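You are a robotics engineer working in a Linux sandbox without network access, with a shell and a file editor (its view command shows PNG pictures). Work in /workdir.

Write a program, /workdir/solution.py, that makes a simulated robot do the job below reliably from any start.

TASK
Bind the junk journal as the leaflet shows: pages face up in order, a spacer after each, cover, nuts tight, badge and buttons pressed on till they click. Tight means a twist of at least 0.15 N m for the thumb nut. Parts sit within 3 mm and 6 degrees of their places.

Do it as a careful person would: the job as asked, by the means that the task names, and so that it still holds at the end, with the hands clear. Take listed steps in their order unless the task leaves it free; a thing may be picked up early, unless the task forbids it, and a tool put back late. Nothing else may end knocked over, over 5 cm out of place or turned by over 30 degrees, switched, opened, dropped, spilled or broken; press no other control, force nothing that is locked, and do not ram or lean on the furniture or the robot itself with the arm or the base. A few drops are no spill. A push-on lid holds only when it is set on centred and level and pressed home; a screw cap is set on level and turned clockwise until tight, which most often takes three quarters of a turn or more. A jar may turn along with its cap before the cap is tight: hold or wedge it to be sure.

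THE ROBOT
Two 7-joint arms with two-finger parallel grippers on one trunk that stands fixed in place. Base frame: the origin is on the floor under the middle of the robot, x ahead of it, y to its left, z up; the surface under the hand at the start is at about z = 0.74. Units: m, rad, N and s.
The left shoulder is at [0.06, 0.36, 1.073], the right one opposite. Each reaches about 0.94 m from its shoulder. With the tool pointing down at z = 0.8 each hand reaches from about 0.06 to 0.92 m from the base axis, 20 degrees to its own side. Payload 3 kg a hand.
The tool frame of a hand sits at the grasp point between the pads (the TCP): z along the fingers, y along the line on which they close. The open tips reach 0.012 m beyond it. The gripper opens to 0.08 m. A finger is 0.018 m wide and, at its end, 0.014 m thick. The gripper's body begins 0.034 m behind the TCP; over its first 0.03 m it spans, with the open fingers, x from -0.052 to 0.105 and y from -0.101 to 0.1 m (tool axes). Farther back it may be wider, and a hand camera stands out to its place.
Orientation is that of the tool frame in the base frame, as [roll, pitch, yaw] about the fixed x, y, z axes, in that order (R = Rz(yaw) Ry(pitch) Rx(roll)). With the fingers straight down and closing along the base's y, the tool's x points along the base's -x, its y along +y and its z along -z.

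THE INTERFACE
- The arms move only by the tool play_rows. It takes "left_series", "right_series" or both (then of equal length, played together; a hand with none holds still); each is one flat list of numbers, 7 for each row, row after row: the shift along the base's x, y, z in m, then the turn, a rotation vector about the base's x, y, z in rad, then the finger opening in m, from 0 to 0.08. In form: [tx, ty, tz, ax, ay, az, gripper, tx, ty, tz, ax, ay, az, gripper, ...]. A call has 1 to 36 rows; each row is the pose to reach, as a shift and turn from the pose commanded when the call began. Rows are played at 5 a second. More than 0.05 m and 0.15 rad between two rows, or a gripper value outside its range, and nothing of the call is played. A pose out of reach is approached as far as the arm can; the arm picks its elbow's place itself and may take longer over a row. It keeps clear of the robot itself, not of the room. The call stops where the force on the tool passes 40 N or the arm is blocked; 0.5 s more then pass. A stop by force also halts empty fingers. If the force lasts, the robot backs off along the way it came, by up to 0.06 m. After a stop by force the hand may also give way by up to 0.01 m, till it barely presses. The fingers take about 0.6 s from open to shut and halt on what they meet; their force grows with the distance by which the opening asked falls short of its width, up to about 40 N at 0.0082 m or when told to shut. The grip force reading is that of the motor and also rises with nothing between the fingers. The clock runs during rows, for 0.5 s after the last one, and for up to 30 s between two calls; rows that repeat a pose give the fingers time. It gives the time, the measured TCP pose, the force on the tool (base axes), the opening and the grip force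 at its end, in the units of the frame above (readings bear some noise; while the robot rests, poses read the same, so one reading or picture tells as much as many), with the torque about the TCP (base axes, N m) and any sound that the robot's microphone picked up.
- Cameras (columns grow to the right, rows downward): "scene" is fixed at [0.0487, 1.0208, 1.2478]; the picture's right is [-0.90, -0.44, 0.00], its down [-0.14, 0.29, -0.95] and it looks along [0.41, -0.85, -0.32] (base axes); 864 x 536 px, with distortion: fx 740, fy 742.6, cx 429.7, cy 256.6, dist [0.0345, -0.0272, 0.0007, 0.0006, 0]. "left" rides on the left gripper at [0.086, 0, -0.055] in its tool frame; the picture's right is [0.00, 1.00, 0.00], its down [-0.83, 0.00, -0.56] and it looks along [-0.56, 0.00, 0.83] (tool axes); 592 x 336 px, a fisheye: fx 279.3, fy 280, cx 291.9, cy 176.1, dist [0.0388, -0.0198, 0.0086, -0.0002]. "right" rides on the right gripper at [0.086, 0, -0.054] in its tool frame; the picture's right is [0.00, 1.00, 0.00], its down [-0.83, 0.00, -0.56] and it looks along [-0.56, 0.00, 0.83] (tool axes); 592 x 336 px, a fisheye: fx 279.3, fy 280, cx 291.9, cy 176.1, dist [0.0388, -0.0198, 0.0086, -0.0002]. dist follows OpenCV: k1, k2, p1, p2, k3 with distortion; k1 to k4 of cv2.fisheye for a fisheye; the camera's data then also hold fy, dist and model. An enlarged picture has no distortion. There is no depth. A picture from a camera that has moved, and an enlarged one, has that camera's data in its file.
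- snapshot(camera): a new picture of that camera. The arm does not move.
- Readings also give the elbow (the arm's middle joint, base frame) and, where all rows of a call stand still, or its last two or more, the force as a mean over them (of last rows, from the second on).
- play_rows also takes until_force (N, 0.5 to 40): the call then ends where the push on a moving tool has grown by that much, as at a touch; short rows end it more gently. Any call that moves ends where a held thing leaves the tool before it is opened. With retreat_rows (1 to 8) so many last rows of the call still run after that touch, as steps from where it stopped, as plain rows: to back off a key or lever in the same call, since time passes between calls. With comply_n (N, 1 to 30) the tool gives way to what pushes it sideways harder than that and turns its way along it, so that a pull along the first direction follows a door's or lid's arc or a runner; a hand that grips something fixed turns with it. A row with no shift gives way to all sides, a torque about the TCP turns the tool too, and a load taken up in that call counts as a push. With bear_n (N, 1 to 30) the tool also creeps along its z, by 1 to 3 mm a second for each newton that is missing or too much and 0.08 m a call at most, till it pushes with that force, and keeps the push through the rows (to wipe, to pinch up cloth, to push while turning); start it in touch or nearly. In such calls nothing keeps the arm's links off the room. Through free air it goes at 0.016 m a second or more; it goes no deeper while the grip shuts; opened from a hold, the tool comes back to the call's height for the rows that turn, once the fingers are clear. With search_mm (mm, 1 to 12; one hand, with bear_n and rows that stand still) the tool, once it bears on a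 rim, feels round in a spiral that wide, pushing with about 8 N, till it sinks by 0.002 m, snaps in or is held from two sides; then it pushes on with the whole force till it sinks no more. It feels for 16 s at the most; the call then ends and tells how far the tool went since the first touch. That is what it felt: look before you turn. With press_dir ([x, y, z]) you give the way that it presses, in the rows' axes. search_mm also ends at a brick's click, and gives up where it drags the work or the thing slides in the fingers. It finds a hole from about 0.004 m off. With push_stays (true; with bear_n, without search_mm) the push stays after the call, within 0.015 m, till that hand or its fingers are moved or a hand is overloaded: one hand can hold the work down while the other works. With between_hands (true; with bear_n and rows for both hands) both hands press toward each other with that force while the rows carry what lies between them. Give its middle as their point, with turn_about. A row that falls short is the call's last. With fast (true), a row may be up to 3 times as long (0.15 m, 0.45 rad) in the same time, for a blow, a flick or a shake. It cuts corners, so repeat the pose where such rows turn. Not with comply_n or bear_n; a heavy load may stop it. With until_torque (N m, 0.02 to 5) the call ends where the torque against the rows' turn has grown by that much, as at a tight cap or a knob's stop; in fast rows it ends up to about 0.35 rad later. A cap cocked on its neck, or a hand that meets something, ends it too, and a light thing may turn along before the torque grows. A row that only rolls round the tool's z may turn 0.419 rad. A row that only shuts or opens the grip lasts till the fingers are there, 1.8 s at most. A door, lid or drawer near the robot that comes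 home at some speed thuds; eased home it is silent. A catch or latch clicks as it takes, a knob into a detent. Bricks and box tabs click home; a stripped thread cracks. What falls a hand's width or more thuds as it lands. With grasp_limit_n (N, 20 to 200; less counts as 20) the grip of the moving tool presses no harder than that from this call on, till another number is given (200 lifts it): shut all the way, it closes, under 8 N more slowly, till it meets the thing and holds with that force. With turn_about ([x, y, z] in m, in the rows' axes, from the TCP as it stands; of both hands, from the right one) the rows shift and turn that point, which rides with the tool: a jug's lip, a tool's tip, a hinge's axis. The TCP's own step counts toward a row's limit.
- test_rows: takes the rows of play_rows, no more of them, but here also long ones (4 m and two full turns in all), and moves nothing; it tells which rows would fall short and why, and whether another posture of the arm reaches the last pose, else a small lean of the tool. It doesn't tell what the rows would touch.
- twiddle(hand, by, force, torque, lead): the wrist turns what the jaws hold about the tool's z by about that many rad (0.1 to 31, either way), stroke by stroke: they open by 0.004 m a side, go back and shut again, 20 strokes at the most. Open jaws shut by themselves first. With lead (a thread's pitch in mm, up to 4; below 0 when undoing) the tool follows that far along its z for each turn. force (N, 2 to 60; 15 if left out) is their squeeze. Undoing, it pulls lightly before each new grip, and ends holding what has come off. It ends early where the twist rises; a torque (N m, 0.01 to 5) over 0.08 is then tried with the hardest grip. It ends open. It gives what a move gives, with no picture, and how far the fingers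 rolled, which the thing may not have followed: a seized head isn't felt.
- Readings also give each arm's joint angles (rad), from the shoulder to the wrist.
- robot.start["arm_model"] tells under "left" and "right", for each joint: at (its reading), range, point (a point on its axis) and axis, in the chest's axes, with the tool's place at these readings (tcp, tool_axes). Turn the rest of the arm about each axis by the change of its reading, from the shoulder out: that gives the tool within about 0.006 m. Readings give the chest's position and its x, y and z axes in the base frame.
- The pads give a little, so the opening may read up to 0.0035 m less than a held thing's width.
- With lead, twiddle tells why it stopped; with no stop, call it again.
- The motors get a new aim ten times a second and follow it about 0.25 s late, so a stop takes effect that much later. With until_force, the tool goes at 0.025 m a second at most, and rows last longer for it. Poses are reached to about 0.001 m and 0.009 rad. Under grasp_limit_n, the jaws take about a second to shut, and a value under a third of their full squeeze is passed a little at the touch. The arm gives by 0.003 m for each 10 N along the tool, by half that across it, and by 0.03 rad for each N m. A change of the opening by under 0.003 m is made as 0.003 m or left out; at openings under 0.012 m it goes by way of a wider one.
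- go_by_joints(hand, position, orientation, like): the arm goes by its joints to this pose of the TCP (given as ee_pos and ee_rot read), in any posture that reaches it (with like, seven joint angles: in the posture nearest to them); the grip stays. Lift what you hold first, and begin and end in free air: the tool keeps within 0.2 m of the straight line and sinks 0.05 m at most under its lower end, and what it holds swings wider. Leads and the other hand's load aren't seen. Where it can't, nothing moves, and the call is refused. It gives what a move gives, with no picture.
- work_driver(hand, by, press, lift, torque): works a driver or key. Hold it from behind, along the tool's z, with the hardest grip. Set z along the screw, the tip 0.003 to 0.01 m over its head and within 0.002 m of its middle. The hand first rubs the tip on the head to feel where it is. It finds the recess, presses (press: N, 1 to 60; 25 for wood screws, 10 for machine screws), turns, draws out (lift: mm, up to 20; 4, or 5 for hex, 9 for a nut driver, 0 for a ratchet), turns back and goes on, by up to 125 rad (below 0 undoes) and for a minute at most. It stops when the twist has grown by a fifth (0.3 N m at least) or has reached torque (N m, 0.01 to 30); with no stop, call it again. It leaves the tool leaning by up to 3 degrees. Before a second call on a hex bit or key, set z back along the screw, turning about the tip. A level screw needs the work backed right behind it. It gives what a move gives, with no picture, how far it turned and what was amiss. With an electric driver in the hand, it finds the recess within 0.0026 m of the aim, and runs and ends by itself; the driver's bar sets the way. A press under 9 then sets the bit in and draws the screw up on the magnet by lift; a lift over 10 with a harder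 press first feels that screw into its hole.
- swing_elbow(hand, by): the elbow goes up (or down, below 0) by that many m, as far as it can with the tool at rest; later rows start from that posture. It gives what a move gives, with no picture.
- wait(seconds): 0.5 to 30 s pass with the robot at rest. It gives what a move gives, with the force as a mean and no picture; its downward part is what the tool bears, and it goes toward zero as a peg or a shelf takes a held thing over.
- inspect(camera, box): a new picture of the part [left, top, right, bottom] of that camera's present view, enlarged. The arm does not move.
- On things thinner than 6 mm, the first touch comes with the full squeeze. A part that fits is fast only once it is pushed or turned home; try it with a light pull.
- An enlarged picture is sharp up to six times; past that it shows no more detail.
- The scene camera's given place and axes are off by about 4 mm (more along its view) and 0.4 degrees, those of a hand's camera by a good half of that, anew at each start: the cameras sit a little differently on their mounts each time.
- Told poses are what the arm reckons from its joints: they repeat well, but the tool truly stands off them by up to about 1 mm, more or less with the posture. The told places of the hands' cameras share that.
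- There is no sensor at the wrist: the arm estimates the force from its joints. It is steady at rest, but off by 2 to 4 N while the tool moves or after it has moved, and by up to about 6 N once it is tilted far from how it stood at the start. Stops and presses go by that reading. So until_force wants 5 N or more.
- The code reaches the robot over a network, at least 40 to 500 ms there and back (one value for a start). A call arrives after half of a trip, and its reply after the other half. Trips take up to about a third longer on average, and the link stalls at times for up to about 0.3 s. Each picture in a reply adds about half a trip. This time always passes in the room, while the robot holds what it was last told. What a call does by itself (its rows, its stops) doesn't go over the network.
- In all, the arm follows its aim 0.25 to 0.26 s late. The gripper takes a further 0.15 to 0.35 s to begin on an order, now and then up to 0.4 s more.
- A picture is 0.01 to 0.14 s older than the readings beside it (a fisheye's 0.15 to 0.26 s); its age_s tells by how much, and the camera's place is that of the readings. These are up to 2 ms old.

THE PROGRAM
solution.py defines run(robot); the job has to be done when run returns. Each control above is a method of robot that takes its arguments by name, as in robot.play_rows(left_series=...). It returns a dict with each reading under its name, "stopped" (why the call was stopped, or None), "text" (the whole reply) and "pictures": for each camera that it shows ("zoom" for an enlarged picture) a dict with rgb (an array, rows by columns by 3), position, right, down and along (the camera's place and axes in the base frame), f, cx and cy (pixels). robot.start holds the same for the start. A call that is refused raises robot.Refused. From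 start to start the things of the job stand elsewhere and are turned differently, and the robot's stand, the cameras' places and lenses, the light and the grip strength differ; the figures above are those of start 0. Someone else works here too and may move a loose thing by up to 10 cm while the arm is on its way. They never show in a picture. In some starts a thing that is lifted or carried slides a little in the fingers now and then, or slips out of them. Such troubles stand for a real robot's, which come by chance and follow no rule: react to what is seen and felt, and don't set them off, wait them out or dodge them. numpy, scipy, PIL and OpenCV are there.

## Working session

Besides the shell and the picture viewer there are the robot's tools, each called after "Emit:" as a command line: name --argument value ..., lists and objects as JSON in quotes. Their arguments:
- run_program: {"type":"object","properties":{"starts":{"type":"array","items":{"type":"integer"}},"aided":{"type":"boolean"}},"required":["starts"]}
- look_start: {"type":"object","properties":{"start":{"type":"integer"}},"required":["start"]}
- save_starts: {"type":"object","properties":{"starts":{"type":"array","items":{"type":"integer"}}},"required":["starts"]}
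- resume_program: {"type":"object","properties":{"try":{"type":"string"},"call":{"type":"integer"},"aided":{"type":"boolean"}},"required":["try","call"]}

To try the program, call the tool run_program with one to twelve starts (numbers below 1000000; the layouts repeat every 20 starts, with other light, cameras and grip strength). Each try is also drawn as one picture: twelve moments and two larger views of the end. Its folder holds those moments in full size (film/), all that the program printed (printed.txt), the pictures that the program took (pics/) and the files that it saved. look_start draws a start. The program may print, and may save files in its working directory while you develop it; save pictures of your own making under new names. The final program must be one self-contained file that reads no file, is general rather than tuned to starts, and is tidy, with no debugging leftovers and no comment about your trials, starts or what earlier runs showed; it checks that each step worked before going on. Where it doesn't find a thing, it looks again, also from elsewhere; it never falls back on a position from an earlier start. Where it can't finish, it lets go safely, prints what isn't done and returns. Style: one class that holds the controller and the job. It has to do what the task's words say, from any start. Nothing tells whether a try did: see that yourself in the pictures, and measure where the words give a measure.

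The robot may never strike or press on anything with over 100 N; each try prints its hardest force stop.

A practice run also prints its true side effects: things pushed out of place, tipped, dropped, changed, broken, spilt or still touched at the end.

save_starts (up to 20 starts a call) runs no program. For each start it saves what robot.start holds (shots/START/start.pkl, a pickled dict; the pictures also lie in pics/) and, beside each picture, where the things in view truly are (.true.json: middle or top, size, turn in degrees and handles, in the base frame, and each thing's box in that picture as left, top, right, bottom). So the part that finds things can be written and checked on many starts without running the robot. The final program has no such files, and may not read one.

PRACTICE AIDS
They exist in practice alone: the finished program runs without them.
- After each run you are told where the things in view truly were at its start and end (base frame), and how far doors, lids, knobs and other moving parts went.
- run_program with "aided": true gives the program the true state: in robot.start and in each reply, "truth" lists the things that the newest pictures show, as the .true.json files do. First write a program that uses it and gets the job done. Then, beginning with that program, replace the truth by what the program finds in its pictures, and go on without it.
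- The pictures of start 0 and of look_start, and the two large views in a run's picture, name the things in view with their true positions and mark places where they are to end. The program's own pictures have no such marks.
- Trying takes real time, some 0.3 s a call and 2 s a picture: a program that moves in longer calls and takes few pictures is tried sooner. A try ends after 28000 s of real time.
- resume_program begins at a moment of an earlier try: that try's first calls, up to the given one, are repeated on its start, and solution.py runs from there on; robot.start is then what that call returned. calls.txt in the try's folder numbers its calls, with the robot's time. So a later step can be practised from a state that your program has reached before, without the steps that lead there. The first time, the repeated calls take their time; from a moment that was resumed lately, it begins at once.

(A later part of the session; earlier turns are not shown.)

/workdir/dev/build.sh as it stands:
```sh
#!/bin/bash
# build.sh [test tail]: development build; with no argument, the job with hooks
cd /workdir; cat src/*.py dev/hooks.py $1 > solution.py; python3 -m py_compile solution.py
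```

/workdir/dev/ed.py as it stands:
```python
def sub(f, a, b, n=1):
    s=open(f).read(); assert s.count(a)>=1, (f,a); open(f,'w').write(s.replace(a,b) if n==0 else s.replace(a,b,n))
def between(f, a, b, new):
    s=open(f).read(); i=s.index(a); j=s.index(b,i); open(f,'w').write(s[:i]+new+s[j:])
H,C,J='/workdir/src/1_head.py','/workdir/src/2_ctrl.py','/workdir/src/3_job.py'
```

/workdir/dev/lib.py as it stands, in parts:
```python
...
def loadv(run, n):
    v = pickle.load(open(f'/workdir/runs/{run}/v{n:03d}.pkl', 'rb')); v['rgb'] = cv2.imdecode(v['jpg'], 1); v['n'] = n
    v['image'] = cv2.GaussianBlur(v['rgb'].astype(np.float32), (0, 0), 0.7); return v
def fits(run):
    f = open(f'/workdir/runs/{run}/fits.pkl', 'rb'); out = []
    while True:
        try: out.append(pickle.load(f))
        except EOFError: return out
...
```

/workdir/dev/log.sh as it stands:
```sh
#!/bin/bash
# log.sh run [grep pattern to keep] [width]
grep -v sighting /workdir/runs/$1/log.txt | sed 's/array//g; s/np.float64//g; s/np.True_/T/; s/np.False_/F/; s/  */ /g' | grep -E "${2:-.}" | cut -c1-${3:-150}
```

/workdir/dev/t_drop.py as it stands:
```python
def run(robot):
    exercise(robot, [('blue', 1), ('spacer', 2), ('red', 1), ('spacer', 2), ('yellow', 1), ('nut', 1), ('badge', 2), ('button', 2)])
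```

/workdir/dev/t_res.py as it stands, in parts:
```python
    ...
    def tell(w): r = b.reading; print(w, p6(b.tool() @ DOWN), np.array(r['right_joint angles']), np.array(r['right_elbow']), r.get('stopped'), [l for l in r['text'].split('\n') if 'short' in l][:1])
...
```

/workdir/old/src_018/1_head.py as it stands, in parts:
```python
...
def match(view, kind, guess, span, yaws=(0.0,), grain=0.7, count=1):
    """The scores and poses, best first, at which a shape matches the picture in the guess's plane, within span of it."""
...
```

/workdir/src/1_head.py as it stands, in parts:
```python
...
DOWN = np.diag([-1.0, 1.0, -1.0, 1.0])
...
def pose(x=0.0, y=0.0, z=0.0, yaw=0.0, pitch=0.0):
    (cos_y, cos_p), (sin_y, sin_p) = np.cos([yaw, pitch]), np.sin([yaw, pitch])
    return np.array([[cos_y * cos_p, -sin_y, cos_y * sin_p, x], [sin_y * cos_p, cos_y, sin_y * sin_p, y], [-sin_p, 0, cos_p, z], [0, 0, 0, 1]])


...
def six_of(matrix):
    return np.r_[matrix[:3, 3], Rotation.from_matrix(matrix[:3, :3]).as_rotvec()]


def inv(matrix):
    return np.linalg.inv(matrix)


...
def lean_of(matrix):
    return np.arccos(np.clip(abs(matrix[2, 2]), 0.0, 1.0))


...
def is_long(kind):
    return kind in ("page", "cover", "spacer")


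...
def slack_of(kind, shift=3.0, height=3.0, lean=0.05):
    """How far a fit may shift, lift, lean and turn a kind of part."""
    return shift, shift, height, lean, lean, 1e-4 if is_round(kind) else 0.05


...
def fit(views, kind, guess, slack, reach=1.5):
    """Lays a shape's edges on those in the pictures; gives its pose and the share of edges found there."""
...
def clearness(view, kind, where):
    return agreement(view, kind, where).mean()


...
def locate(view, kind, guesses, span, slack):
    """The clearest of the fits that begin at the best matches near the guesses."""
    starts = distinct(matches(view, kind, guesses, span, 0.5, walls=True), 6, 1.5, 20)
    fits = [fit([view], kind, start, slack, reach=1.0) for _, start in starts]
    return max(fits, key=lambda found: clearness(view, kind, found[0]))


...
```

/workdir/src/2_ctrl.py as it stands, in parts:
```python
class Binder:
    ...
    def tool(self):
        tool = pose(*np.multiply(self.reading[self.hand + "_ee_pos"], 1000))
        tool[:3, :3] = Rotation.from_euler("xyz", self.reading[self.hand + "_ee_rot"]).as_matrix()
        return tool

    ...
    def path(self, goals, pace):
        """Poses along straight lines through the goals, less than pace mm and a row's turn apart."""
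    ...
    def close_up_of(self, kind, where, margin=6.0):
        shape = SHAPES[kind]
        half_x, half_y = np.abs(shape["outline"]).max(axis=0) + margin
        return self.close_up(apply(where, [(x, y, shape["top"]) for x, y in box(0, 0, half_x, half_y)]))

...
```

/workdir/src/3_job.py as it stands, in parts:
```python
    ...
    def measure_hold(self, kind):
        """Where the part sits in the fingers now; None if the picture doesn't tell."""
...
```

View /workdir/dev/v.png

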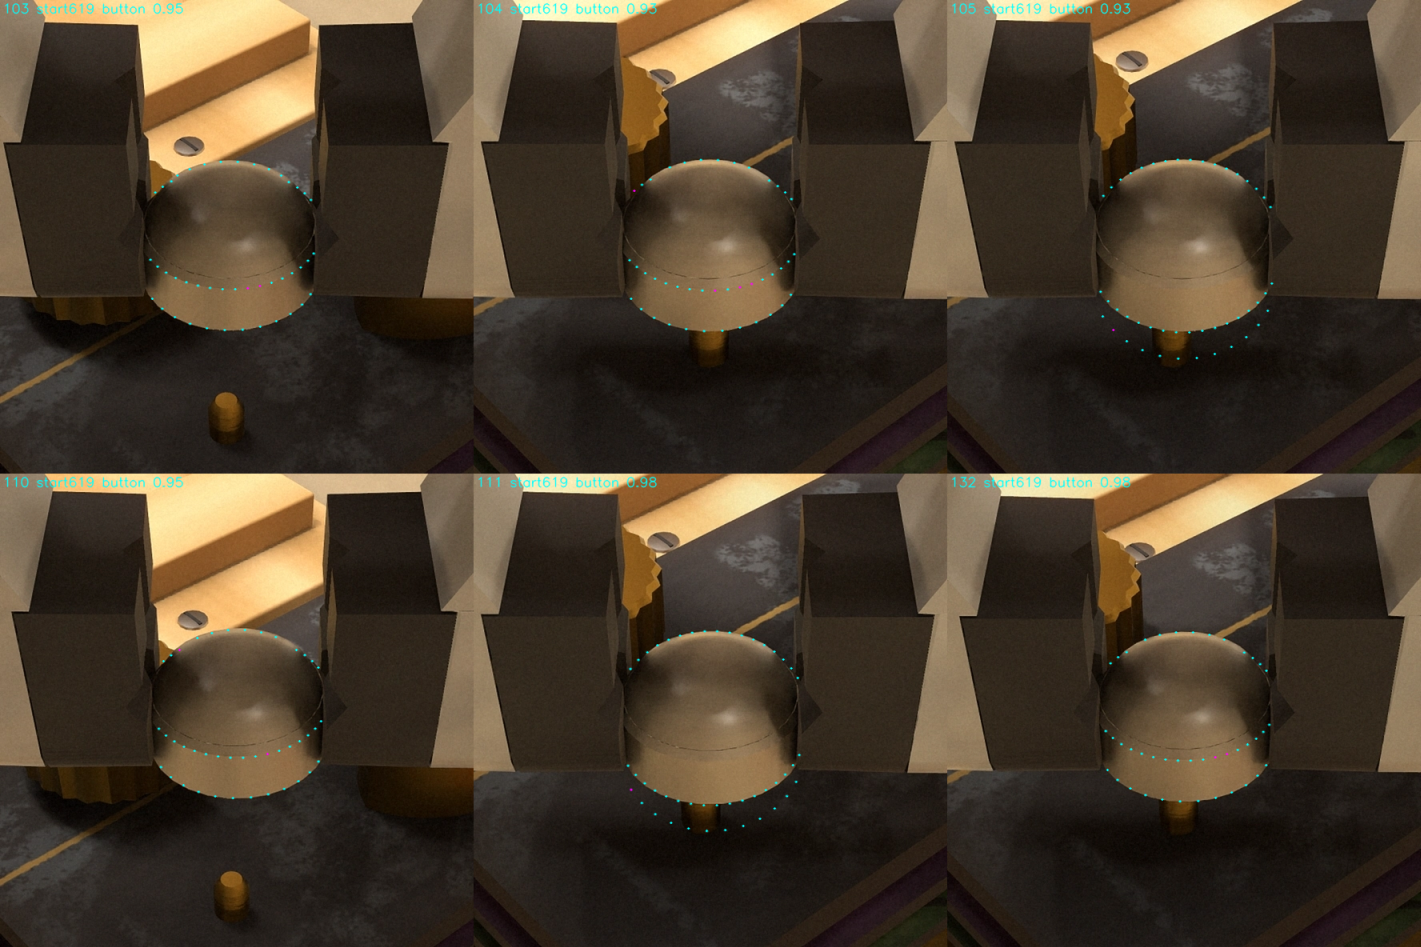

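```bash
cd /workdir && cat > dev/t_hold.py <<'E'
exec(open('/workdir/dev/lib.py').read())
import re, os
for run in sorted(sum([glob.glob('/workdir/runs/'+p) for p in sys.argv[1:]], [])):
    run=os.path.basename(run); F=fits(run)
    for l in open(f'/workdir/runs/{run}/log.txt'):
        m=re.match(r'\[\d+ v(\d+)\] held',l)
        if not m: continue
        n=int(m[1]); f=[x for x in F if x[0]==[n]]
        if len(f)<2: continue
        v=loadv(run,n); kind=f[0][1]
        alt=max(f[1:],key=lambda x:clearness(v,kind,x[4]))
        d=lambda x:(six_of(inv(f[0][2])@x[4])*[1,1,1,57,57,57]).round(1)
        c0,c1=clearness(v,kind,f[0][4]),clearness(v,kind,alt[4])
        if np.linalg.norm(d(alt)-d(f[0]))>2.5: print(run,n,kind,'first %.2f %.2f'%(f[0][5],c0),d(f[0]),'alt %.2f %.2f'%(alt[5],c1),d(alt),'TAKEN' if c1>c0+0.04 else '')
E
python3 dev/t_hold.py '022_*' '025_*' '024_*' '020_*' 2>&1 | sed 's/  */ /g' | cut -c1-170
```

```text
020_start400 166 badge first 0.79 0.68 [ 0.9 -0.2 0.1 -1.6 -0.2 0.5] alt 0.93 0.79 [-1.1 -0.4 1.6 -2. 1.1 0.2] TAKEN
022_start500 112 badge first 0.61 0.42 [-1.2 -0.6 0. -0.8 -2.2 -2. ] alt 0.88 0.68 [ 7.6 0.2 -0.9 0.3 4.7 0.6] TAKEN
022_start500 116 badge first 0.92 0.74 [-0.2 -0.1 -0.1 -0.3 0.9 -0.6] alt 0.96 0.77 [ 0.9 -0.1 -0.9 -1.3 -1.1 -0.5] 
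022_start500 117 badge first 0.92 0.74 [ 0.1 0. -0.1 0.1 -0. 0.2] alt 1.00 0.79 [ 1.2 0. -0.9 -0.9 -2. 0.1] TAKEN
022_start504 113 badge first 0.89 0.71 [ 0.1 0. -0. -0.6 0.2 0.4] alt 0.98 0.75 [ 1.3 0. -0.8 0.4 -1.6 0.4] TAKEN
022_start506 108 button first 0.90 0.64 [ 0. 0.1 0. 0.2 -0.3 0. ] alt 0.91 0.70 [ -2.6 -0.2 1.7 -0.7 -18.8 -0.1] TAKEN
022_start506 112 button first 0.88 0.64 [ 0. 0. 0. 0.5 -1. 0. ] alt 0.87 0.67 [ -1. -0. 0.6 -1.7 -20.7 -0.3] 
022_start506 113 button first 0.88 0.64 [ 0. -0. 0. -0.2 -0.1 0. ] alt 0.83 0.65 [ -2.5 0. 1.7 -1.2 -18.3 -0.2] 
022_start511 29 page first 0.69 0.53 [ 0.5 1. 0.1 -1.9 0.1 -0.1] alt 0.96 0.81 [ 0.4 1. 1.3 1.2 0.1 -0.1] TAKEN
022_start511 111 button first 0.88 0.62 [ 0.1 -0. 0. -0.2 -0.9 0. ] alt 0.89 0.64 [ -3.3 0.2 2. -1.1 -19.1 -0.2] 
022_start511 112 button first 0.90 0.61 [-0.1 0. 0. 0.1 0.2 -0. ] alt 0.94 0.65 [ -3.2 0.2 1.9 -0.8 -18.4 -0.1] TAKEN
022_start511 117 button first 0.89 0.62 [-0. -0. 0. -0.1 -0.1 -0. ] alt 0.89 0.64 [ -1.7 0. 0.9 -1.1 -20. -0.2] 
025_start614 104 button first 0.83 0.57 [ 0.3 0. 0.1 0.7 -2. 0. ] alt 0.82 0.63 [ -4.2 0.1 2.8 -0. -18.8 -0. ] TAKEN
025_start614 108 button first 0.81 0.59 [ 0.2 -0. 0. 0.1 -1.5 0. ] alt 0.87 0.65 [ -3.7 0.1 2.5 -0.2 -18.6 -0. ] TAKEN
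025_start614 112 button first 0.80 0.54 [ 0.1 0.1 0. 0.6 -1.4 0. ] alt 0.89 0.63 [ -3.8 0.1 2.4 -0.1 -18.7 -0. ] TAKEN
025_start614 116 button first 0.80 0.58 [ 0.3 0. 0. 0.4 -2.3 0. ] alt 0.78 0.57 [ -2.1 0.1 1.4 -0. -21.1 -0. ] 
025_start614 117 button first 0.78 0.58 [-0. 0. 0. 0.5 -0.5 0. ] alt 0.78 0.65 [ -3.8 0.1 2.5 -0.3 -17.5 -0.1] TAKEN
025_start614 121 button first 0.86 0.59 [ 0.3 0.1 0.1 0.9 -2.2 0. ] alt 0.80 0.58 [ -3.3 0.1 2.2 -0.3 -19.6 -0. ] 
025_start614 122 button first 0.79 0.57 [-0. 0. 0. 0.1 -0.5 -0. ] alt 0.79 0.60 [ -3.7 0.1 2.5 -0.1 -17.5 -0. ] 
025_start616 113 button first 0.91 0.65 [-0.1 0. 0. 0.5 -0.2 -0. ] alt 0.81 0.59 [ -1.7 -0.1 0.9 0.5 -20.2 0.1] 
025_start618 107 button first 0.86 0.60 [ 0.1 0.3 0. 1.1 -0.6 0. ] alt 0.79 0.61 [ -0.4 0.2 0.1 -2.1 -21.3 -0.3] 
025_start618 108 button first 0.91 0.60 [-0.1 -0. 0. 0.2 0.1 0. ] alt 0.83 0.62 [ -1.6 -0.1 0.9 -0.9 -20.1 -0.1] 
025_start619 93 badge first 0.88 0.75 [ 1.4 0.2 0. 0.5 0.8 -0.1] alt 0.99 0.79 [ 2. 0.3 -0.2 -0.6 -1.7 -0. ] TAKEN
025_start619 105 button first 0.88 0.61 [-0. -0. 0. -0.2 -0.1 -0. ] alt 0.93 0.70 [ -3.9 -0.1 2.6 0. -16.8 0. ] TAKEN
025_start619 111 button first 0.90 0.65 [ 0.1 0.1 0. -0.1 -1.1 -0. ] alt 0.98 0.74 [ -3.7 -0.1 2.6 -0.2 -18.2 -0. ] TAKEN
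025_start619 114 button first 0.90 0.67 [-0.2 0.3 0. 0.5 -1.3 -0. ] alt 0.89 0.65 [ -1.9 0.3 1.1 -0.4 -21.3 -0.1] 
025_start619 115 button first 0.83 0.64 [ 0.1 0. 0. 0.5 -1.3 -0. ] alt 0.93 0.69 [ -3.1 0. 2.1 -0.3 -18.5 -0. ] TAKEN
025_start619 119 button first 0.88 0.62 [ 0.1 0. 0. 0.4 -1. -0. ] alt 0.98 0.70 [ -3.3 -0.1 2.2 0.2 -18.5 0. ] TAKEN
025_start619 124 button first 0.90 0.59 [-0. 0. 0. 0.3 -0.2 -0. ] alt 0.98 0.72 [ -3.2 -0.1 2. -0.3 -17.9 -0.1] TAKEN
025_start619 128 button first 0.90 0.64 [ 0. 0. 0. 0.3 -0.7 -0. ] alt 0.93 0.72 [ -3.4 -0. 2.3 -0.2 -18.2 -0. ] TAKEN
025_start627 94 badge first 0.90 0.72 [-0.3 0. -0. 1.4 2.2 -0. ] alt 0.98 0.78 [ 0.6 0. -0.8 0. 0.4 0. ] TAKEN
025_start627 111 button first 0.85 0.63 [ 0.1 0. 0. -0.1 -1.2 0. ] alt 0.91 0.68 [ -3.6 0.1 2.4 0. -18.4 0. ] TAKEN
025_start627 115 button first 0.83 0.61 [ 0.1 -0. 0. 0.1 -1.5 0. ] alt 0.86 0.66 [ -3.7 0. 2.6 -0.1 -18.3 -0. ] TAKEN
025_start627 119 button first 0.83 0.63 [ 0.1 -0. 0. 0.2 -1.5 0. ] alt 0.89 0.67 [ -3.6 0. 2.4 0.5 -18.3 0.1] TAKEN
025_start627 120 button first 0.85 0.64 [-0. 0. 0. -0. -0. 0.] alt 0.82 0.66 [ -2.9 -0. 1.9 0.3 -17.7 0.1] 
025_start631 114 button first 0.88 0.63 [ 0.1 0. 0. 0.4 -0.9 0. ] alt 0.84 0.66 [ -3.9 0.1 2.5 -0.2 -18.3 -0. ] 
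```

```bash
cd /workdir && python3 - <<'E'
exec(open('/workdir/dev/ed.py').read())
between(J, '    def measure_hold(self', '    def line_up', '''    def measure_hold(self, kind):
        """Where the part sits in the fingers now; None if the picture doesn't tell. The more it has tipped, the clearer that must be."""
        view = self.close_up_of(kind, self.tool() @ self.held, margin=6 if is_long(kind) else 10)
        guess = view["tool"] @ self.held
        where, share = fit([view], kind, guess, slack_of(kind) if is_long(kind) else slack_of(kind, 2.0, 0.1, 0.03))
        if share < 0.92:
            guesses = [guess @ pose(z=drop, pitch=pitch) for drop in (0, 2, -2, -4) for pitch in np.radians(sorted(range(-18, 19, 3), key=abs))]
            other = locate(view, kind, guesses, 10, slack_of(kind) if is_long(kind) else slack_of(kind, 2.0, 1.0, 0.03))
            if clearness(view, kind, other[0]) > clearness(view, kind, where) + max(0.04, 0.7 * lean_of(inv(guess) @ other[0])):
                where, share = other
        self.note("held", six_of(DOWN @ inv(view["tool"]) @ where) * [1, 1, 1, 57.3, 57.3, 57.3], share, clearness(view, kind, where))
        return inv(view["tool"]) @ where if share > 0.7 else None

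''')
E
dev/log.sh 025_start626 . 200 | awk -F'[][ ]' '$2>=325 && $2<=830' | grep -vE "elbow|posts|seen|held|touch" | head -90
```

```text
[330 v42] left over 0.03
[331 v42] width 12.7 41.2
[337 v42] ===== spacer
[340 v44] suspect spacer [-122.25 191.97 4.86 0.03 -0.11 -3.09] 0.98 56.24 True
[349 v46] scrutinized spacer [-122.32 192.39 10.47 3.14 0.08 0. ] 179.89 [0.99 0.98 0.94] 181.59
[349 v46] grip (([-122.32, 192.38, 17.47, 0. , 0. , 0.05]), ((14.0), True)) 5.37 38 [0]
[365 v47] PLAY left {'until_force': 8} [-121.88 192.68 26.5 0.21 0.17 2.95] F [0.4, -1.5, 0.1] w 22.0 stopped in row 5 (left hand): the force on the tool passed its limit at 40 N (the readings are fro
[367 v47] left over 8.92
[371 v49] suspect spacer [-124.85 275.37 19.93 -3.07 -0. -0. ] 0.99 47.36 True
[381 v51] scrutinized spacer [-124.91 275.24 20.44 0. -3.14 0.01] 179.57 [0.94 0.91 0.98] 158.56
[381 v51] grip (([-124.93, 275.2 , 27.44, 0. , 0. , 0. ]), ((14.000000000000012), True)) 0.44 27 [0]
[394 v51] left over 0.26
[396 v51] width 12.7 41.2
[408 v53] down at 43.78 39.5
[418 v53] ===== green
[422 v54] grip (([ 56.67, 304.84, 25. , 0. , 0. , -0.09]), ((56.0), True)) 1.04 55 [0]
[426 v55] pinned green 1.0 [ 0.45 0.75 -0.07 -0. 0. 0.01]
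[435 v55] left over -0.62
[437 v55] width 54.6 41.1
[444 v55] ===== green
[447 v57] suspect green [ 31.67 164.29 10.66 -0.16 -0.01 -0.04] 0.86 68.19 True
[457 v59] scrutinized green [ 31.7 164.36 10.39 -0.16 -0. -0.04] 9.12 [0.85 0.83 0.98] 209.69
[457 v59] grip (([ 31.69, 166.1 , 21.25, -0.16, -0. , -0.04]), ((56.0), True)) 7.14 100 [0]
[476 v60] left over 2.95
[480 v62] suspect green [ 31.74 164.67 10.73 -0.16 -0.01 -0.04] 0.99 74.8 True
[490 v64] scrutinized green [ 31.72 164.56 10.82 -0.2 -0. -0.04] 11.51 [0.74 0.82 1. ] 189.56
[490 v64] grip (([ 31.39, 158.84, 27.8 , -0.2 , -0. , -0.04]), (29, False)) 12.43 101 [0]
[500 v64] left over 0.23
[502 v64] width 27.3 40.8
[504 v64] put down [-159.71 -188.77 15.75 0. 0.01 0. ] 0.0
[523 v66] suspect green [-159.3 -180.94 0.63 0. 0.02 0.01] 0.82 52.01 True
[533 v68] scrutinized green [-159.78 -180.74 0.1 0.01 0. 0.01] 0.89 [0.49 0.99 0.96] 156.16
[533 v68] grip (([-149.78, -180.63, 11. , 0. , 0. , 0.01]), ((56.0), True)) 7.14 29 [0]
[546 v69] left over 1.3
[548 v69] PLAY right {} [-150.3 -180.19 12.4 -0.09 0. 0.54] F [-0.6, 0.2, 0.1] w 54.6 stopped in row 3 (right hand): the force on the tool passed its limit at 40 N (the readings are from after the sto
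[552 v69] width 54.6 41.1
[566 v71] down at 45.84 45.5
[572 v72] ===== spacer
[580 v74] suspect spacer [-124.79 124.45 14.83 -0.07 0.25 3.13] 0.98 68.72 True
[590 v76] scrutinized spacer [-125.07 125.33 14.17 -0.01 -0.01 -3.14] 0.39 [0.84 0.99 0.99] 170.7
[590 v76] grip (([-125.07, 125.33, 27.17, 0. , 0. , 0. ]), ((14.000000000000012), True)) 3.73 40 [0]
[603 v77] left over -0.17
[605 v77] width 12.7 40.9
[625 v80] down at 54.2 48.0
[635 v80] ===== purple
[680 v87] grip (([ 29.42, -317.31, 25. , 0. , 0. , -0.07]), ((56.0), True)) 0.17 55 [0]
[685 v88] pinned purple 1.0 [-0.08 0.08 -0.18 0. 0. 0.01]
[693 v88] left over -0.22
[695 v88] width 54.6 41.2
[705 v90] down at 56.18 54.0
[711 v91] ===== spacer
[718 v93] suspect spacer [-122.21 192.21 14.75 3.03 0.07 0.07] 0.85 27.78 True
[730 v95] scrutinized spacer [-122.44 192.3 10.97 -3.14 -0.08 0.01] 179.76 [0.94 0.99 0.98] 173.3
[730 v95] grip (([-122.47, 192.3 , 17.97, 0. , 0. , 0.05]), ((14.0), True)) 4.69 38 [0]
[748 v96] left over 8.51
[752 v98] suspect spacer [-122.16 192.3 15.49 -3.04 -0.08 -0.07] 0.85 28.59 True
[764 v100] scrutinized spacer [-122.5 192.4 5.45 -0.01 -0. -3.09] 0.4 [0.88 0.99 0.96] 164.05
[764 v100] grip (([-178.43, 189.45, 18.45, 0. , 0. , 0.05]), ((14.000000000000012), False)) 26.71 38 [0]
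[774 v100] left over -0.35
[775 v100] width 12.7 40.6
[777 v100] put down [-215.97 -180.41 12.95 0. -0.01 0. ] 0.0
[796 v102] suspect spacer [-159.5 -181.07 -0.44 0. 0.09 -3.13] 1.0 55.51 True
[806 v104] scrutinized spacer [-159.81 -181.29 0.23 -0.01 0. -3.13] 0.33 [0.83 0.98 0.99] 173.92
[806 v104] grip (([-159.81, -181.29, 13. , 0. , 0. , 0.01]), ((14.000000000000012), True)) 8.95 21 [0]
[823 v105] left over -0.11
[825 v105] width 12.7 41.2
```

```bash
cd /workdir && for s in 612 615 616 617 626 631; do echo "== $s"; dev/log.sh 025_start$s . 170 | grep -vE "elbow" | grep -B7 -E "put down" | tail -18 | grep -E "grip|held|put down|pinned|pressed|=====" ; done
```

```text
== 612
[1010 v85] ===== badge
[1013 v86] grip (([-204.72, -133.09, 15.31, 0.04, 0.35, -0.21]), ((43.60242782315389), False)) 10.18 87 [0]
[1019 v88] pinned badge 0.97 [-0.55 0.4 -0. 0. 0.01 -0.03]
[1029 v88] put down [ -89.98 -169.17 15.8 -0.21 0.3 1.21] 0.0
[1168 v101] pressed 12 [ 0.37 1.06 -1.58 -0. 0. 0. ] snap
[1172 v101] ===== button
[1185 v105] grip (([121.8 , 9.77, 14.31, -0.06, 0.35, 0.34]), ((16.935309867559674), False)) 11.12 36 [0]
[1192 v107] pinned button 0.97 [-0.18 -0.14 0.01 0. -0. -0. ]
[1199 v107] put down [-109.19 -150.32 14.49 -0. 0.35 -0. ] nan
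== 615
[1031 v89] ===== badge
[1038 v91] grip (([ -78.59, -107.05, 14. , 0. , 0. , -1.08]), ((31.87576396401454), False)) 7.87 63 [0]
[1045 v93] pinned badge 0.97 [-0.7 -0.04 -0. -0. 0.02 -0.02]
[1055 v93] put down [-100.49 -189.99 14.69 0. 0. 0.52] 0.0
== 616
[1154 v94] ===== badge
[1157 v95] grip (([-169.14, -313.77, 14. , 0. , 0. , 0. ]), ((40.86851522613686), False)) 7.02 88 [0]
[1164 v97] pinned badge 0.87 [ 0.85 -0.72 -0.03 -0.03 -0.02 -0.05]
[1176 v97] put down [-129.63 -130.32 13.82 -0. -0. 2.09] 0.0
== 617
[845 v71] ===== nut
[855 v74] grip (([-58.36, 82.59, 18.81, -0.18, -0.32, -1.04]), ((22.4), False)) 11.88 34 [0]
[864 v76] pinned nut 0.95 [-0.61 0.24 -0. 0.01 0.01 0. ]
[877 v76] put down [-180.51 -120.43 18.5 0. -0.35 -0. ] 0.0
[1168 v82] ===== badge
[1176 v84] grip (([-123.12, -359.19, 14. , 0. , 0. , -0.7 ]), ((45.69507973976645), False)) 7.68 106 [0]
[1185 v86] pinned badge 0.02 [ 1.6 -2.64 0. 0. -0. 0.05]
[1189 v87] grip (([-162.7 , -402.41, 14. , 0. , 0. , -0.73]), ((45.69507973976645), False)) 7.62 104 [0]
[1195 v88] pinned badge 0.95 [ 1. 0.14 -0.01 -0.01 -0.02 -0.03]
[1208 v88] put down [-160.37 -129.85 13.6 0. 0.01 1.74] 0.0
== 626
[1372 v123] ===== badge
[1378 v125] grip (([ -68.68, -117.34, 14. , 0. , 0. , -0.96]), ((45.69507973976645), False)) 7.76 75 [0]
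[1387 v127] pinned badge 0.94 [ 0.42 -0.2 -0.01 -0.01 -0.01 0.01]
[1397 v127] put down [-140.04 -130.51 14.21 0. -0. 1.4 ] 0.0
[1493 v136] pressed 12 [ 0.18 1.29 -0.74 0. 0. 0. ] snap
[1496 v136] ===== button
[1500 v137] grip (([-202.72, -258.53, 14.19, -0.16, 0.59, 0.51]), ((17.0), False)) 13.28 29 [0]
[1507 v139] pinned button 0.96 [-0.07 0.24 0.01 0. -0. -0. ]
[1519 v139] put down [-108.99 -150.03 14.89 0. 0.6 0. ] 0.0
== 631
[1063 v97] pinned badge 0.9 [ 0.71 0.25 -0.01 0.01 -0.01 -0.04]
[1078 v98] grip (([-179.87, -368.15, 15.31, 0.02, 0.35, -0.09]), ((30.199715578935717), False)) 9.86 73 [0]
[1082 v99] pinned badge 0.9 [ 0.16 0.37 -0.01 -0.02 -0.01 -0. ]
[1093 v99] put down [-101.36 -230.1 15.41 -0.35 0.22 1.98] 0.0
```

```bash
cd /workdir && dev/build.sh "dev/dropper.py dev/t_drop.py"
```

```text
(no output)
```

Emit:
run_program --starts '[700,703,706,709,711,714,717,718]' --aided true

```text
start 700: the program ran to its end; ended at 2375 s after 1109 calls; force stops 0; side effects: none; picture: runs/026_start700/film.png
truly, at the start (base frame, m): blue page middle [0.67, 0.175, 0.758], turned -90.0 degrees; spacer strip middle [0.505, 0.275, 0.757], turned -90.0 degrees; red page middle [0.67, -0.185, 0.758], turned -90.0 degrees; spacer strip middle [0.505, 0.225, 0.757], turned -90.0 degrees; yellow page middle [0.656, 0.09, 0.758], turned -94.0 degrees; spacer strip middle [0.505, 0.175, 0.757], turned -90.0 degrees; green page middle [0.655, 0.271, 0.758], turned -92.0 degrees; spacer strip middle [0.505, 0.125, 0.757], turned -90.0 degrees; purple page middle [0.68, -0.357, 0.758], turned -86.0 degrees; spacer strip middle [0.505, 0.075, 0.757], turned -90.0 degrees; front cover middle [0.675, -0.269, 0.758], turned -83.0 degrees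; thumb nut middle [0.57, 0.024, 0.746], turned -37.0 degrees; thumb nut middle [0.51, -0.116, 0.746], turned -78.0 degrees; mask badge middle [0.535, -0.463, 0.744], turned -122.0 degrees; bone button middle [0.553, -0.294, 0.744], turned -8.0 degrees; bone button middle [0.434, -0.232, 0.744], turned -112.0 degrees
truly, at the end (base frame, m): blue page middle [0.618, -0.122, 0.745], turned 89.0 degrees; spacer strip middle [0.631, -0.03, 0.763], turned -90.0 degrees; red page middle [0.63, -0.05, 0.768], turned -90.0 degrees; spacer strip middle [0.505, 0.225, 0.757], turned -90.0 degrees; yellow page middle [0.634, 0.024, 0.747], turned 92.0 degrees; spacer strip middle [0.505, 0.175, 0.757], turned -90.0 degrees; green page middle [0.655, 0.271, 0.758], turned -92.0 degrees; spacer strip middle [0.505, 0.125, 0.757], turned -90.0 degrees; purple page middle [0.68, -0.357, 0.758], turned -86.0 degrees; spacer strip middle [0.63, -0.031, 0.772], turned -90.0 degrees; front cover middle [0.675, -0.269, 0.758], turned -83.0 degrees; thumb nut middle [0.57, 0.024, 0.746], turned -37.0 degrees; thumb nut middle [0.45, -0.171, 0.746], turned -52.0 degrees; mask badge middle [0.492, -0.08, 0.744], turned -90.0 degrees; bone button middle [0.598, -0.168, 0.744], turned -6.0 degrees; bone button middle [0.519, -0.2, 0.744], turned -111.0 degrees

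start 703: the program ran to its end; ended at 1381 s after 756 calls; force stops 0; side effects: none; picture: runs/026_start703/film.png
truly, at the start (base frame, m): blue page middle [0.571, 0.069, 0.758], turned -92.0 degrees; spacer strip middle [0.405, 0.175, 0.757], turned -90.0 degrees; red page middle [0.565, -0.292, 0.758], turned -90.0 degrees; spacer strip middle [0.405, 0.125, 0.757], turned -90.0 degrees; yellow page middle [0.57, -0.015, 0.758], turned -90.0 degrees; spacer strip middle [0.405, 0.075, 0.757], turned -90.0 degrees; green page middle [0.563, 0.164, 0.758], turned -95.0 degrees; spacer strip middle [0.405, 0.025, 0.757], turned -90.0 degrees; purple page middle [0.57, -0.465, 0.758], turned -90.0 degrees; spacer strip middle [0.405, -0.025, 0.757], turned -90.0 degrees; front cover middle [0.564, -0.381, 0.758], turned -86.0 degrees; thumb nut middle [0.628, -0.081, 0.746], turned 59.0 degrees; thumb nut middle [0.339, -0.397, 0.746], turned -175.0 degrees; mask badge middle [0.541, -0.226, 0.744], turned -63.0 degrees; bone button middle [0.368, -0.204, 0.744], turned 132.0 degrees; bone button middle [0.414, -0.319, 0.744], turned 21.0 degrees
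truly, at the end (base frame, m): blue page middle [0.53, -0.149, 0.764], turned -90.0 degrees; spacer strip middle [0.529, -0.13, 0.765], turned -90.0 degrees; red page middle [0.53, -0.149, 0.772], turned -90.0 degrees; spacer strip middle [0.405, 0.125, 0.757], turned -90.0 degrees; yellow page middle [0.529, -0.15, 0.781], turned -90.0 degrees; spacer strip middle [0.405, 0.075, 0.757], turned -90.0 degrees; green page middle [0.563, 0.164, 0.758], turned -95.0 degrees; spacer strip middle [0.405, 0.025, 0.757], turned -90.0 degrees; purple page middle [0.57, -0.465, 0.758], turned -90.0 degrees; spacer strip middle [0.53, -0.13, 0.774], turned -90.0 degrees; front cover middle [0.564, -0.381, 0.758], turned -86.0 degrees; thumb nut middle [0.42, -0.39, 0.746], turned -32.0 degrees; thumb nut middle [0.498, -0.256, 0.751], turned 71.0 degrees; mask badge middle [0.37, -0.28, 0.744], turned -90.0 degrees; bone button middle [0.516, -0.163, 0.789], turned 133.0 degrees; bone button middle [0.44, -0.32, 0.744], turned 7.0 degrees

start 706: the program ran to its end; ended at 1995 s after 1049 calls; force stops 0; side effects: none; picture: runs/026_start706/film.png
truly, at the start (base frame, m): blue page middle [0.526, 0.169, 0.758], turned -84.0 degrees; spacer strip middle [0.355, 0.275, 0.757], turned -90.0 degrees; red page middle [0.52, -0.185, 0.758], turned -90.0 degrees; spacer strip middle [0.355, 0.225, 0.757], turned -90.0 degrees; yellow page middle [0.508, 0.089, 0.758], turned -91.0 degrees; spacer strip middle [0.355, 0.175, 0.757], turned -90.0 degrees; green page middle [0.537, 0.255, 0.758], turned -95.0 degrees; spacer strip middle [0.355, 0.125, 0.757], turned -90.0 degrees; purple page middle [0.509, -0.367, 0.758], turned -94.0 degrees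; spacer strip middle [0.355, 0.075, 0.757], turned -90.0 degrees; front cover middle [0.515, -0.281, 0.758], turned -87.0 degrees; thumb nut middle [0.413, -0.227, 0.746], turned -26.0 degrees; thumb nut middle [0.35, -0.16, 0.746], turned 69.0 degrees; mask badge middle [0.411, -0.167, 0.744], turned 136.0 degrees; bone button middle [0.276, -0.309, 0.744], turned 45.0 degrees; bone button middle [0.405, -0.322, 0.744], turned -99.0 degrees
truly, at the end (base frame, m): blue page middle [0.48, -0.049, 0.764], turned -90.0 degrees; spacer strip middle [0.445, 0.034, 0.743], turned -86.0 degrees; red page middle [0.481, -0.049, 0.772], turned -90.0 degrees; spacer strip middle [0.464, 0.02, 0.743], turned 95.0 degrees; yellow page middle [0.48, -0.05, 0.781], turned -90.0 degrees; spacer strip middle [0.355, 0.175, 0.757], turned -90.0 degrees; green page middle [0.537, 0.255, 0.758], turned -95.0 degrees; spacer strip middle [0.48, -0.03, 0.774], turned -90.0 degrees; purple page middle [0.509, -0.367, 0.758], turned -94.0 degrees; spacer strip middle [0.48, -0.03, 0.765], turned -90.0 degrees; front cover middle [0.515, -0.281, 0.758], turned -87.0 degrees; thumb nut middle [0.398, -0.282, 0.746], turned -27.0 degrees; thumb nut middle [0.359, -0.241, 0.746], turned 92.0 degrees; mask badge middle [0.311, -0.158, 0.744], turned -90.0 degrees; bone button middle [0.276, -0.309, 0.744], turned 45.0 degrees; bone button middle [0.41, -0.21, 0.744], turned 64.0 degrees

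start 709: the program ran to its end; ended at 1643 s after 865 calls; force stops 2, the hardest at 40 N; side effects: tj nut1 on the floor; picture: runs/026_start709/film.png
truly, at the start (base frame, m): blue page middle [0.57, 0.175, 0.758], turned -90.0 degrees; spacer strip middle [0.405, 0.275, 0.757], turned -90.0 degrees; red page middle [0.563, -0.19, 0.758], turned -89.0 degrees; spacer strip middle [0.405, 0.225, 0.757], turned -90.0 degrees; yellow page middle [0.561, 0.09, 0.758], turned -96.0 degrees; spacer strip middle [0.405, 0.175, 0.757], turned -90.0 degrees; green page middle [0.584, 0.256, 0.758], turned -87.0 degrees; spacer strip middle [0.405, 0.125, 0.757], turned -90.0 degrees; purple page middle [0.569, -0.361, 0.758], turned -89.0 degrees; spacer strip middle [0.405, 0.075, 0.757], turned -90.0 degrees; front cover middle [0.563, -0.274, 0.758], turned -80.0 degrees; thumb nut middle [0.339, -0.09, 0.746], turned -35.0 degrees; thumb nut middle [0.402, -0.005, 0.746], turned -125.0 degrees; mask badge middle [0.435, -0.147, 0.744], turned -178.0 degrees; bone button middle [0.336, -0.254, 0.744], turned 146.0 degrees; bone button middle [0.678, -0.343, 0.744], turned 178.0 degrees
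truly, at the end (base frame, m): blue page middle [0.556, -0.129, 0.744], turned 93.0 degrees; spacer strip middle [0.499, 0.027, 0.743], turned -89.0 degrees; red page middle [0.53, -0.051, 0.768], turned -90.0 degrees; spacer strip middle [0.53, -0.031, 0.763], turned 90.0 degrees; yellow page middle [0.531, -0.051, 0.777], turned -90.0 degrees; spacer strip middle [0.405, 0.175, 0.757], turned -90.0 degrees; green page middle [0.584, 0.256, 0.758], turned -87.0 degrees; spacer strip middle [0.405, 0.125, 0.757], turned -90.0 degrees; purple page middle [0.569, -0.361, 0.758], turned -89.0 degrees; spacer strip middle [0.53, -0.032, 0.772], turned -90.0 degrees; front cover middle [0.563, -0.274, 0.758], turned -80.0 degrees; thumb nut middle [0.339, -0.09, 0.746], turned -35.0 degrees; thumb nut middle [0.846, 0.32, 0.012], turned 165.0 degrees; mask badge middle [0.402, -0.263, 0.744], turned -90.0 degrees; bone button middle [0.429, -0.19, 0.744], turned 35.0 degrees; bone button middle [0.678, -0.343, 0.744], turned 178.0 degrees
solution.py:1262: RuntimeWarning: invalid value encountered in arccos
  self.note("put down", six_of(inv(self.jig) @ goal @ DOWN), np.degrees(np.arccos((goal @ self.held)[2, 2])))

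start 711: the program ran to its end; ended at 1587 s after 827 calls; force stops 2, the hardest at 40 N; side effects: none; picture: runs/026_start711/film.png
truly, at the start (base frame, m): blue page middle [0.508, 0.075, 0.758], turned -94.0 degrees; spacer strip middle [0.355, 0.175, 0.757], turned -90.0 degrees; red page middle [0.52, -0.285, 0.758], turned -90.0 degrees; spacer strip middle [0.355, 0.125, 0.757], turned -90.0 degrees; yellow page middle [0.528, -0.011, 0.758], turned -93.0 degrees; spacer strip middle [0.355, 0.075, 0.757], turned -90.0 degrees; green page middle [0.52, 0.165, 0.758], turned -88.0 degrees; spacer strip middle [0.355, 0.025, 0.757], turned -90.0 degrees; purple page middle [0.536, -0.459, 0.758], turned -98.0 degrees; spacer strip middle [0.355, -0.025, 0.757], turned -90.0 degrees; front cover middle [0.514, -0.369, 0.758], turned -82.0 degrees; thumb nut middle [0.409, -0.357, 0.746], turned 140.0 degrees; thumb nut middle [0.561, -0.586, 0.746], turned -51.0 degrees; mask badge middle [0.294, -0.448, 0.744], turned 94.0 degrees; bone button middle [0.409, -0.312, 0.744], turned 62.0 degrees; bone button middle [0.323, -0.185, 0.744], turned -47.0 degrees
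truly, at the end (base frame, m): blue page middle [0.48, -0.151, 0.764], turned -90.0 degrees; spacer strip middle [0.395, 0.089, 0.748], turned 71.0 degrees; red page middle [0.481, -0.151, 0.772], turned -90.0 degrees; spacer strip middle [0.48, -0.132, 0.765], turned -90.0 degrees; yellow page middle [0.48, -0.15, 0.781], turned -90.0 degrees; spacer strip middle [0.355, 0.074, 0.757], turned -92.0 degrees; green page middle [0.52, 0.165, 0.758], turned -88.0 degrees; spacer strip middle [0.481, -0.132, 0.774], turned 90.0 degrees; purple page middle [0.536, -0.459, 0.758], turned -98.0 degrees; spacer strip middle [0.364, -0.074, 0.743], turned -90.0 degrees; front cover middle [0.514, -0.369, 0.758], turned -82.0 degrees; thumb nut middle [0.38, -0.38, 0.746], turned -170.0 degrees; thumb nut middle [0.561, -0.586, 0.746], turned -51.0 degrees; mask badge middle [0.341, -0.15, 0.744], turned -90.0 degrees; bone button middle [0.409, -0.312, 0.744], turned 62.0 degrees; bone button middle [0.349, -0.22, 0.744], turned -135.0 degrees
solution.py:1262: RuntimeWarning: invalid value encountered in arccos
  self.note("put down", six_of(inv(self.jig) @ goal @ DOWN), np.degrees(np.arccos((goal @ self.held)[2, 2])))

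start 714: the program ran to its end; ended at 2474 s after 1334 calls; force stops 0; side effects: none; picture: runs/026_start714/film.png
truly, at the start (base frame, m): blue page middle [0.554, 0.028, 0.758], turned -96.0 degrees; spacer strip middle [0.405, 0.125, 0.757], turned -90.0 degrees; red page middle [0.574, -0.328, 0.758], turned -89.0 degrees; spacer strip middle [0.405, 0.075, 0.757], turned -90.0 degrees; yellow page middle [0.563, -0.059, 0.758], turned -97.0 degrees; spacer strip middle [0.405, 0.025, 0.757], turned -90.0 degrees; green page middle [0.57, 0.115, 0.758], turned -90.0 degrees; spacer strip middle [0.405, -0.025, 0.757], turned -90.0 degrees; purple page middle [0.555, -0.519, 0.758], turned -96.0 degrees; spacer strip middle [0.405, -0.075, 0.757], turned -90.0 degrees; front cover middle [0.568, -0.432, 0.758], turned -91.0 degrees; thumb nut middle [0.437, -0.375, 0.746], turned -131.0 degrees; thumb nut middle [0.47, -0.307, 0.746], turned -136.0 degrees; mask badge middle [0.679, -0.56, 0.744], turned 11.0 degrees; bone button middle [0.435, -0.429, 0.744], turned -18.0 degrees; bone button middle [0.393, -0.252, 0.744], turned 48.0 degrees
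truly, at the end (base frame, m): blue page middle [0.53, -0.199, 0.764], turned -90.0 degrees; spacer strip middle [0.335, -0.409, 0.743], turned -97.0 degrees; red page middle [0.379, -0.459, 0.744], turned -90.0 degrees; spacer strip middle [0.489, -0.125, 0.743], turned 90.0 degrees; yellow page middle [0.53, -0.2, 0.776], turned -90.0 degrees; spacer strip middle [0.405, 0.025, 0.757], turned -90.0 degrees; green page middle [0.57, 0.115, 0.758], turned -90.0 degrees; spacer strip middle [0.531, -0.18, 0.771], turned -90.0 degrees; purple page middle [0.555, -0.519, 0.758], turned -96.0 degrees; spacer strip middle [0.531, -0.18, 0.765], turned -90.0 degrees; front cover middle [0.568, -0.432, 0.758], turned -91.0 degrees; thumb nut middle [0.437, -0.375, 0.746], turned -131.0 degrees; thumb nut middle [0.38, -0.32, 0.746], turned 47.0 degrees; mask badge middle [0.379, -0.37, 0.744], turned -90.0 degrees; bone button middle [0.434, -0.418, 0.744], turned -16.0 degrees; bone button middle [0.359, -0.249, 0.744], turned -112.0 degrees
solution.py:1262: RuntimeWarning: invalid value encountered in arccos
  self.note("put down", six_of(inv(self.jig) @ goal @ DOWN), np.degrees(np.arccos((goal @ self.held)[2, 2])))

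start 717: the program ran to its end; ended at 1856 s after 851 calls; force stops 0; side effects: none; picture: runs/026_start717/film.png
truly, at the start (base frame, m): blue page middle [0.659, 0.071, 0.758], turned -86.0 degrees; spacer strip middle [0.505, 0.175, 0.757], turned -90.0 degrees; red page middle [0.683, -0.296, 0.758], turned -92.0 degrees; spacer strip middle [0.505, 0.125, 0.757], turned -90.0 degrees; yellow page middle [0.679, -0.008, 0.758], turned -91.0 degrees; spacer strip middle [0.505, 0.075, 0.757], turned -90.0 degrees; green page middle [0.681, 0.164, 0.758], turned -91.0 degrees; spacer strip middle [0.505, 0.025, 0.757], turned -90.0 degrees; purple page middle [0.67, -0.465, 0.758], turned -90.0 degrees; spacer strip middle [0.505, -0.025, 0.757], turned -90.0 degrees; front cover middle [0.669, -0.384, 0.758], turned -85.0 degrees; thumb nut middle [0.572, -0.068, 0.746], turned 67.0 degrees; thumb nut middle [0.442, -0.375, 0.746], turned -172.0 degrees; mask badge middle [0.507, -0.509, 0.744], turned 130.0 degrees; bone button middle [0.527, -0.325, 0.744], turned 30.0 degrees; bone button middle [0.42, -0.062, 0.744], turned -158.0 degrees
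truly, at the end (base frame, m): blue page middle [0.63, -0.15, 0.764], turned -90.0 degrees; spacer strip middle [0.505, 0.175, 0.757], turned -90.0 degrees; red page middle [0.63, -0.149, 0.772], turned -90.0 degrees; spacer strip middle [0.63, -0.131, 0.774], turned -89.0 degrees; yellow page middle [0.631, -0.15, 0.781], turned -89.0 degrees; spacer strip middle [0.509, 0.044, 0.748], turned -85.0 degrees; green page middle [0.681, 0.164, 0.758], turned -91.0 degrees; spacer strip middle [0.562, -0.077, 0.743], turned -108.0 degrees; purple page middle [0.67, -0.465, 0.758], turned -90.0 degrees; spacer strip middle [0.63, -0.131, 0.765], turned -90.0 degrees; front cover middle [0.669, -0.384, 0.758], turned -85.0 degrees; thumb nut middle [0.45, -0.271, 0.746], turned 157.0 degrees; thumb nut middle [0.442, -0.375, 0.746], turned -172.0 degrees; mask badge middle [0.521, -0.388, 0.744], turned -90.0 degrees; bone button middle [0.52, -0.3, 0.744], turned 153.0 degrees; bone button middle [0.42, -0.062, 0.744], turned -158.0 degrees

start 718: the program ran to its end; ended at 1444 s after 793 calls; force stops 0; side effects: none; picture: runs/026_start718/film.png
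truly, at the start (base frame, m): blue page middle [0.755, 0.181, 0.758], turned -94.0 degrees; spacer strip middle [0.605, 0.275, 0.757], turned -90.0 degrees; red page middle [0.755, -0.186, 0.758], turned -85.0 degrees; spacer strip middle [0.605, 0.225, 0.757], turned -90.0 degrees; yellow page middle [0.778, 0.081, 0.758], turned -85.0 degrees; spacer strip middle [0.605, 0.175, 0.757], turned -90.0 degrees; green page middle [0.76, 0.272, 0.758], turned -89.0 degrees; spacer strip middle [0.605, 0.125, 0.757], turned -90.0 degrees; purple page middle [0.786, -0.361, 0.758], turned -96.0 degrees; spacer strip middle [0.605, 0.075, 0.757], turned -90.0 degrees; front cover middle [0.773, -0.27, 0.758], turned -95.0 degrees; thumb nut middle [0.518, -0.002, 0.746], turned 100.0 degrees; thumb nut middle [0.526, -0.307, 0.746], turned 38.0 degrees; mask badge middle [0.609, -0.093, 0.744], turned 80.0 degrees; bone button middle [0.808, -0.453, 0.744], turned -48.0 degrees; bone button middle [0.591, -0.032, 0.744], turned 54.0 degrees
truly, at the end (base frame, m): blue page middle [0.73, -0.049, 0.764], turned -90.0 degrees; spacer strip middle [0.707, 0.03, 0.743], turned -91.0 degrees; red page middle [0.729, -0.049, 0.772], turned -90.0 degrees; spacer strip middle [0.641, 0.153, 0.748], turned -90.0 degrees; yellow page middle [0.729, -0.049, 0.781], turned -90.0 degrees; spacer strip middle [0.605, 0.174, 0.757], turned -89.0 degrees; green page middle [0.76, 0.272, 0.758], turned -89.0 degrees; spacer strip middle [0.729, -0.03, 0.774], turned 90.0 degrees; purple page middle [0.786, -0.361, 0.758], turned -96.0 degrees; spacer strip middle [0.729, -0.03, 0.765], turned -90.0 degrees; front cover middle [0.773, -0.27, 0.758], turned -95.0 degrees; thumb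 nut middle [0.518, -0.002, 0.746], turned 100.0 degrees; thumb nut middle [0.55, -0.17, 0.746], turned 18.0 degrees; mask badge middle [0.62, -0.22, 0.744], turned -90.0 degrees; bone button middle [0.808, -0.453, 0.744], turned -48.0 degrees; bone button middle [0.62, -0.289, 0.744], turned 43.0 degrees
solution.py:1262: RuntimeWarning: invalid value encountered in arccos
  self.note("put down", six_of(inv(self.jig) @ goal @ DOWN), np.degrees(np.arccos((goal @ self.held)[2, 2])))
```

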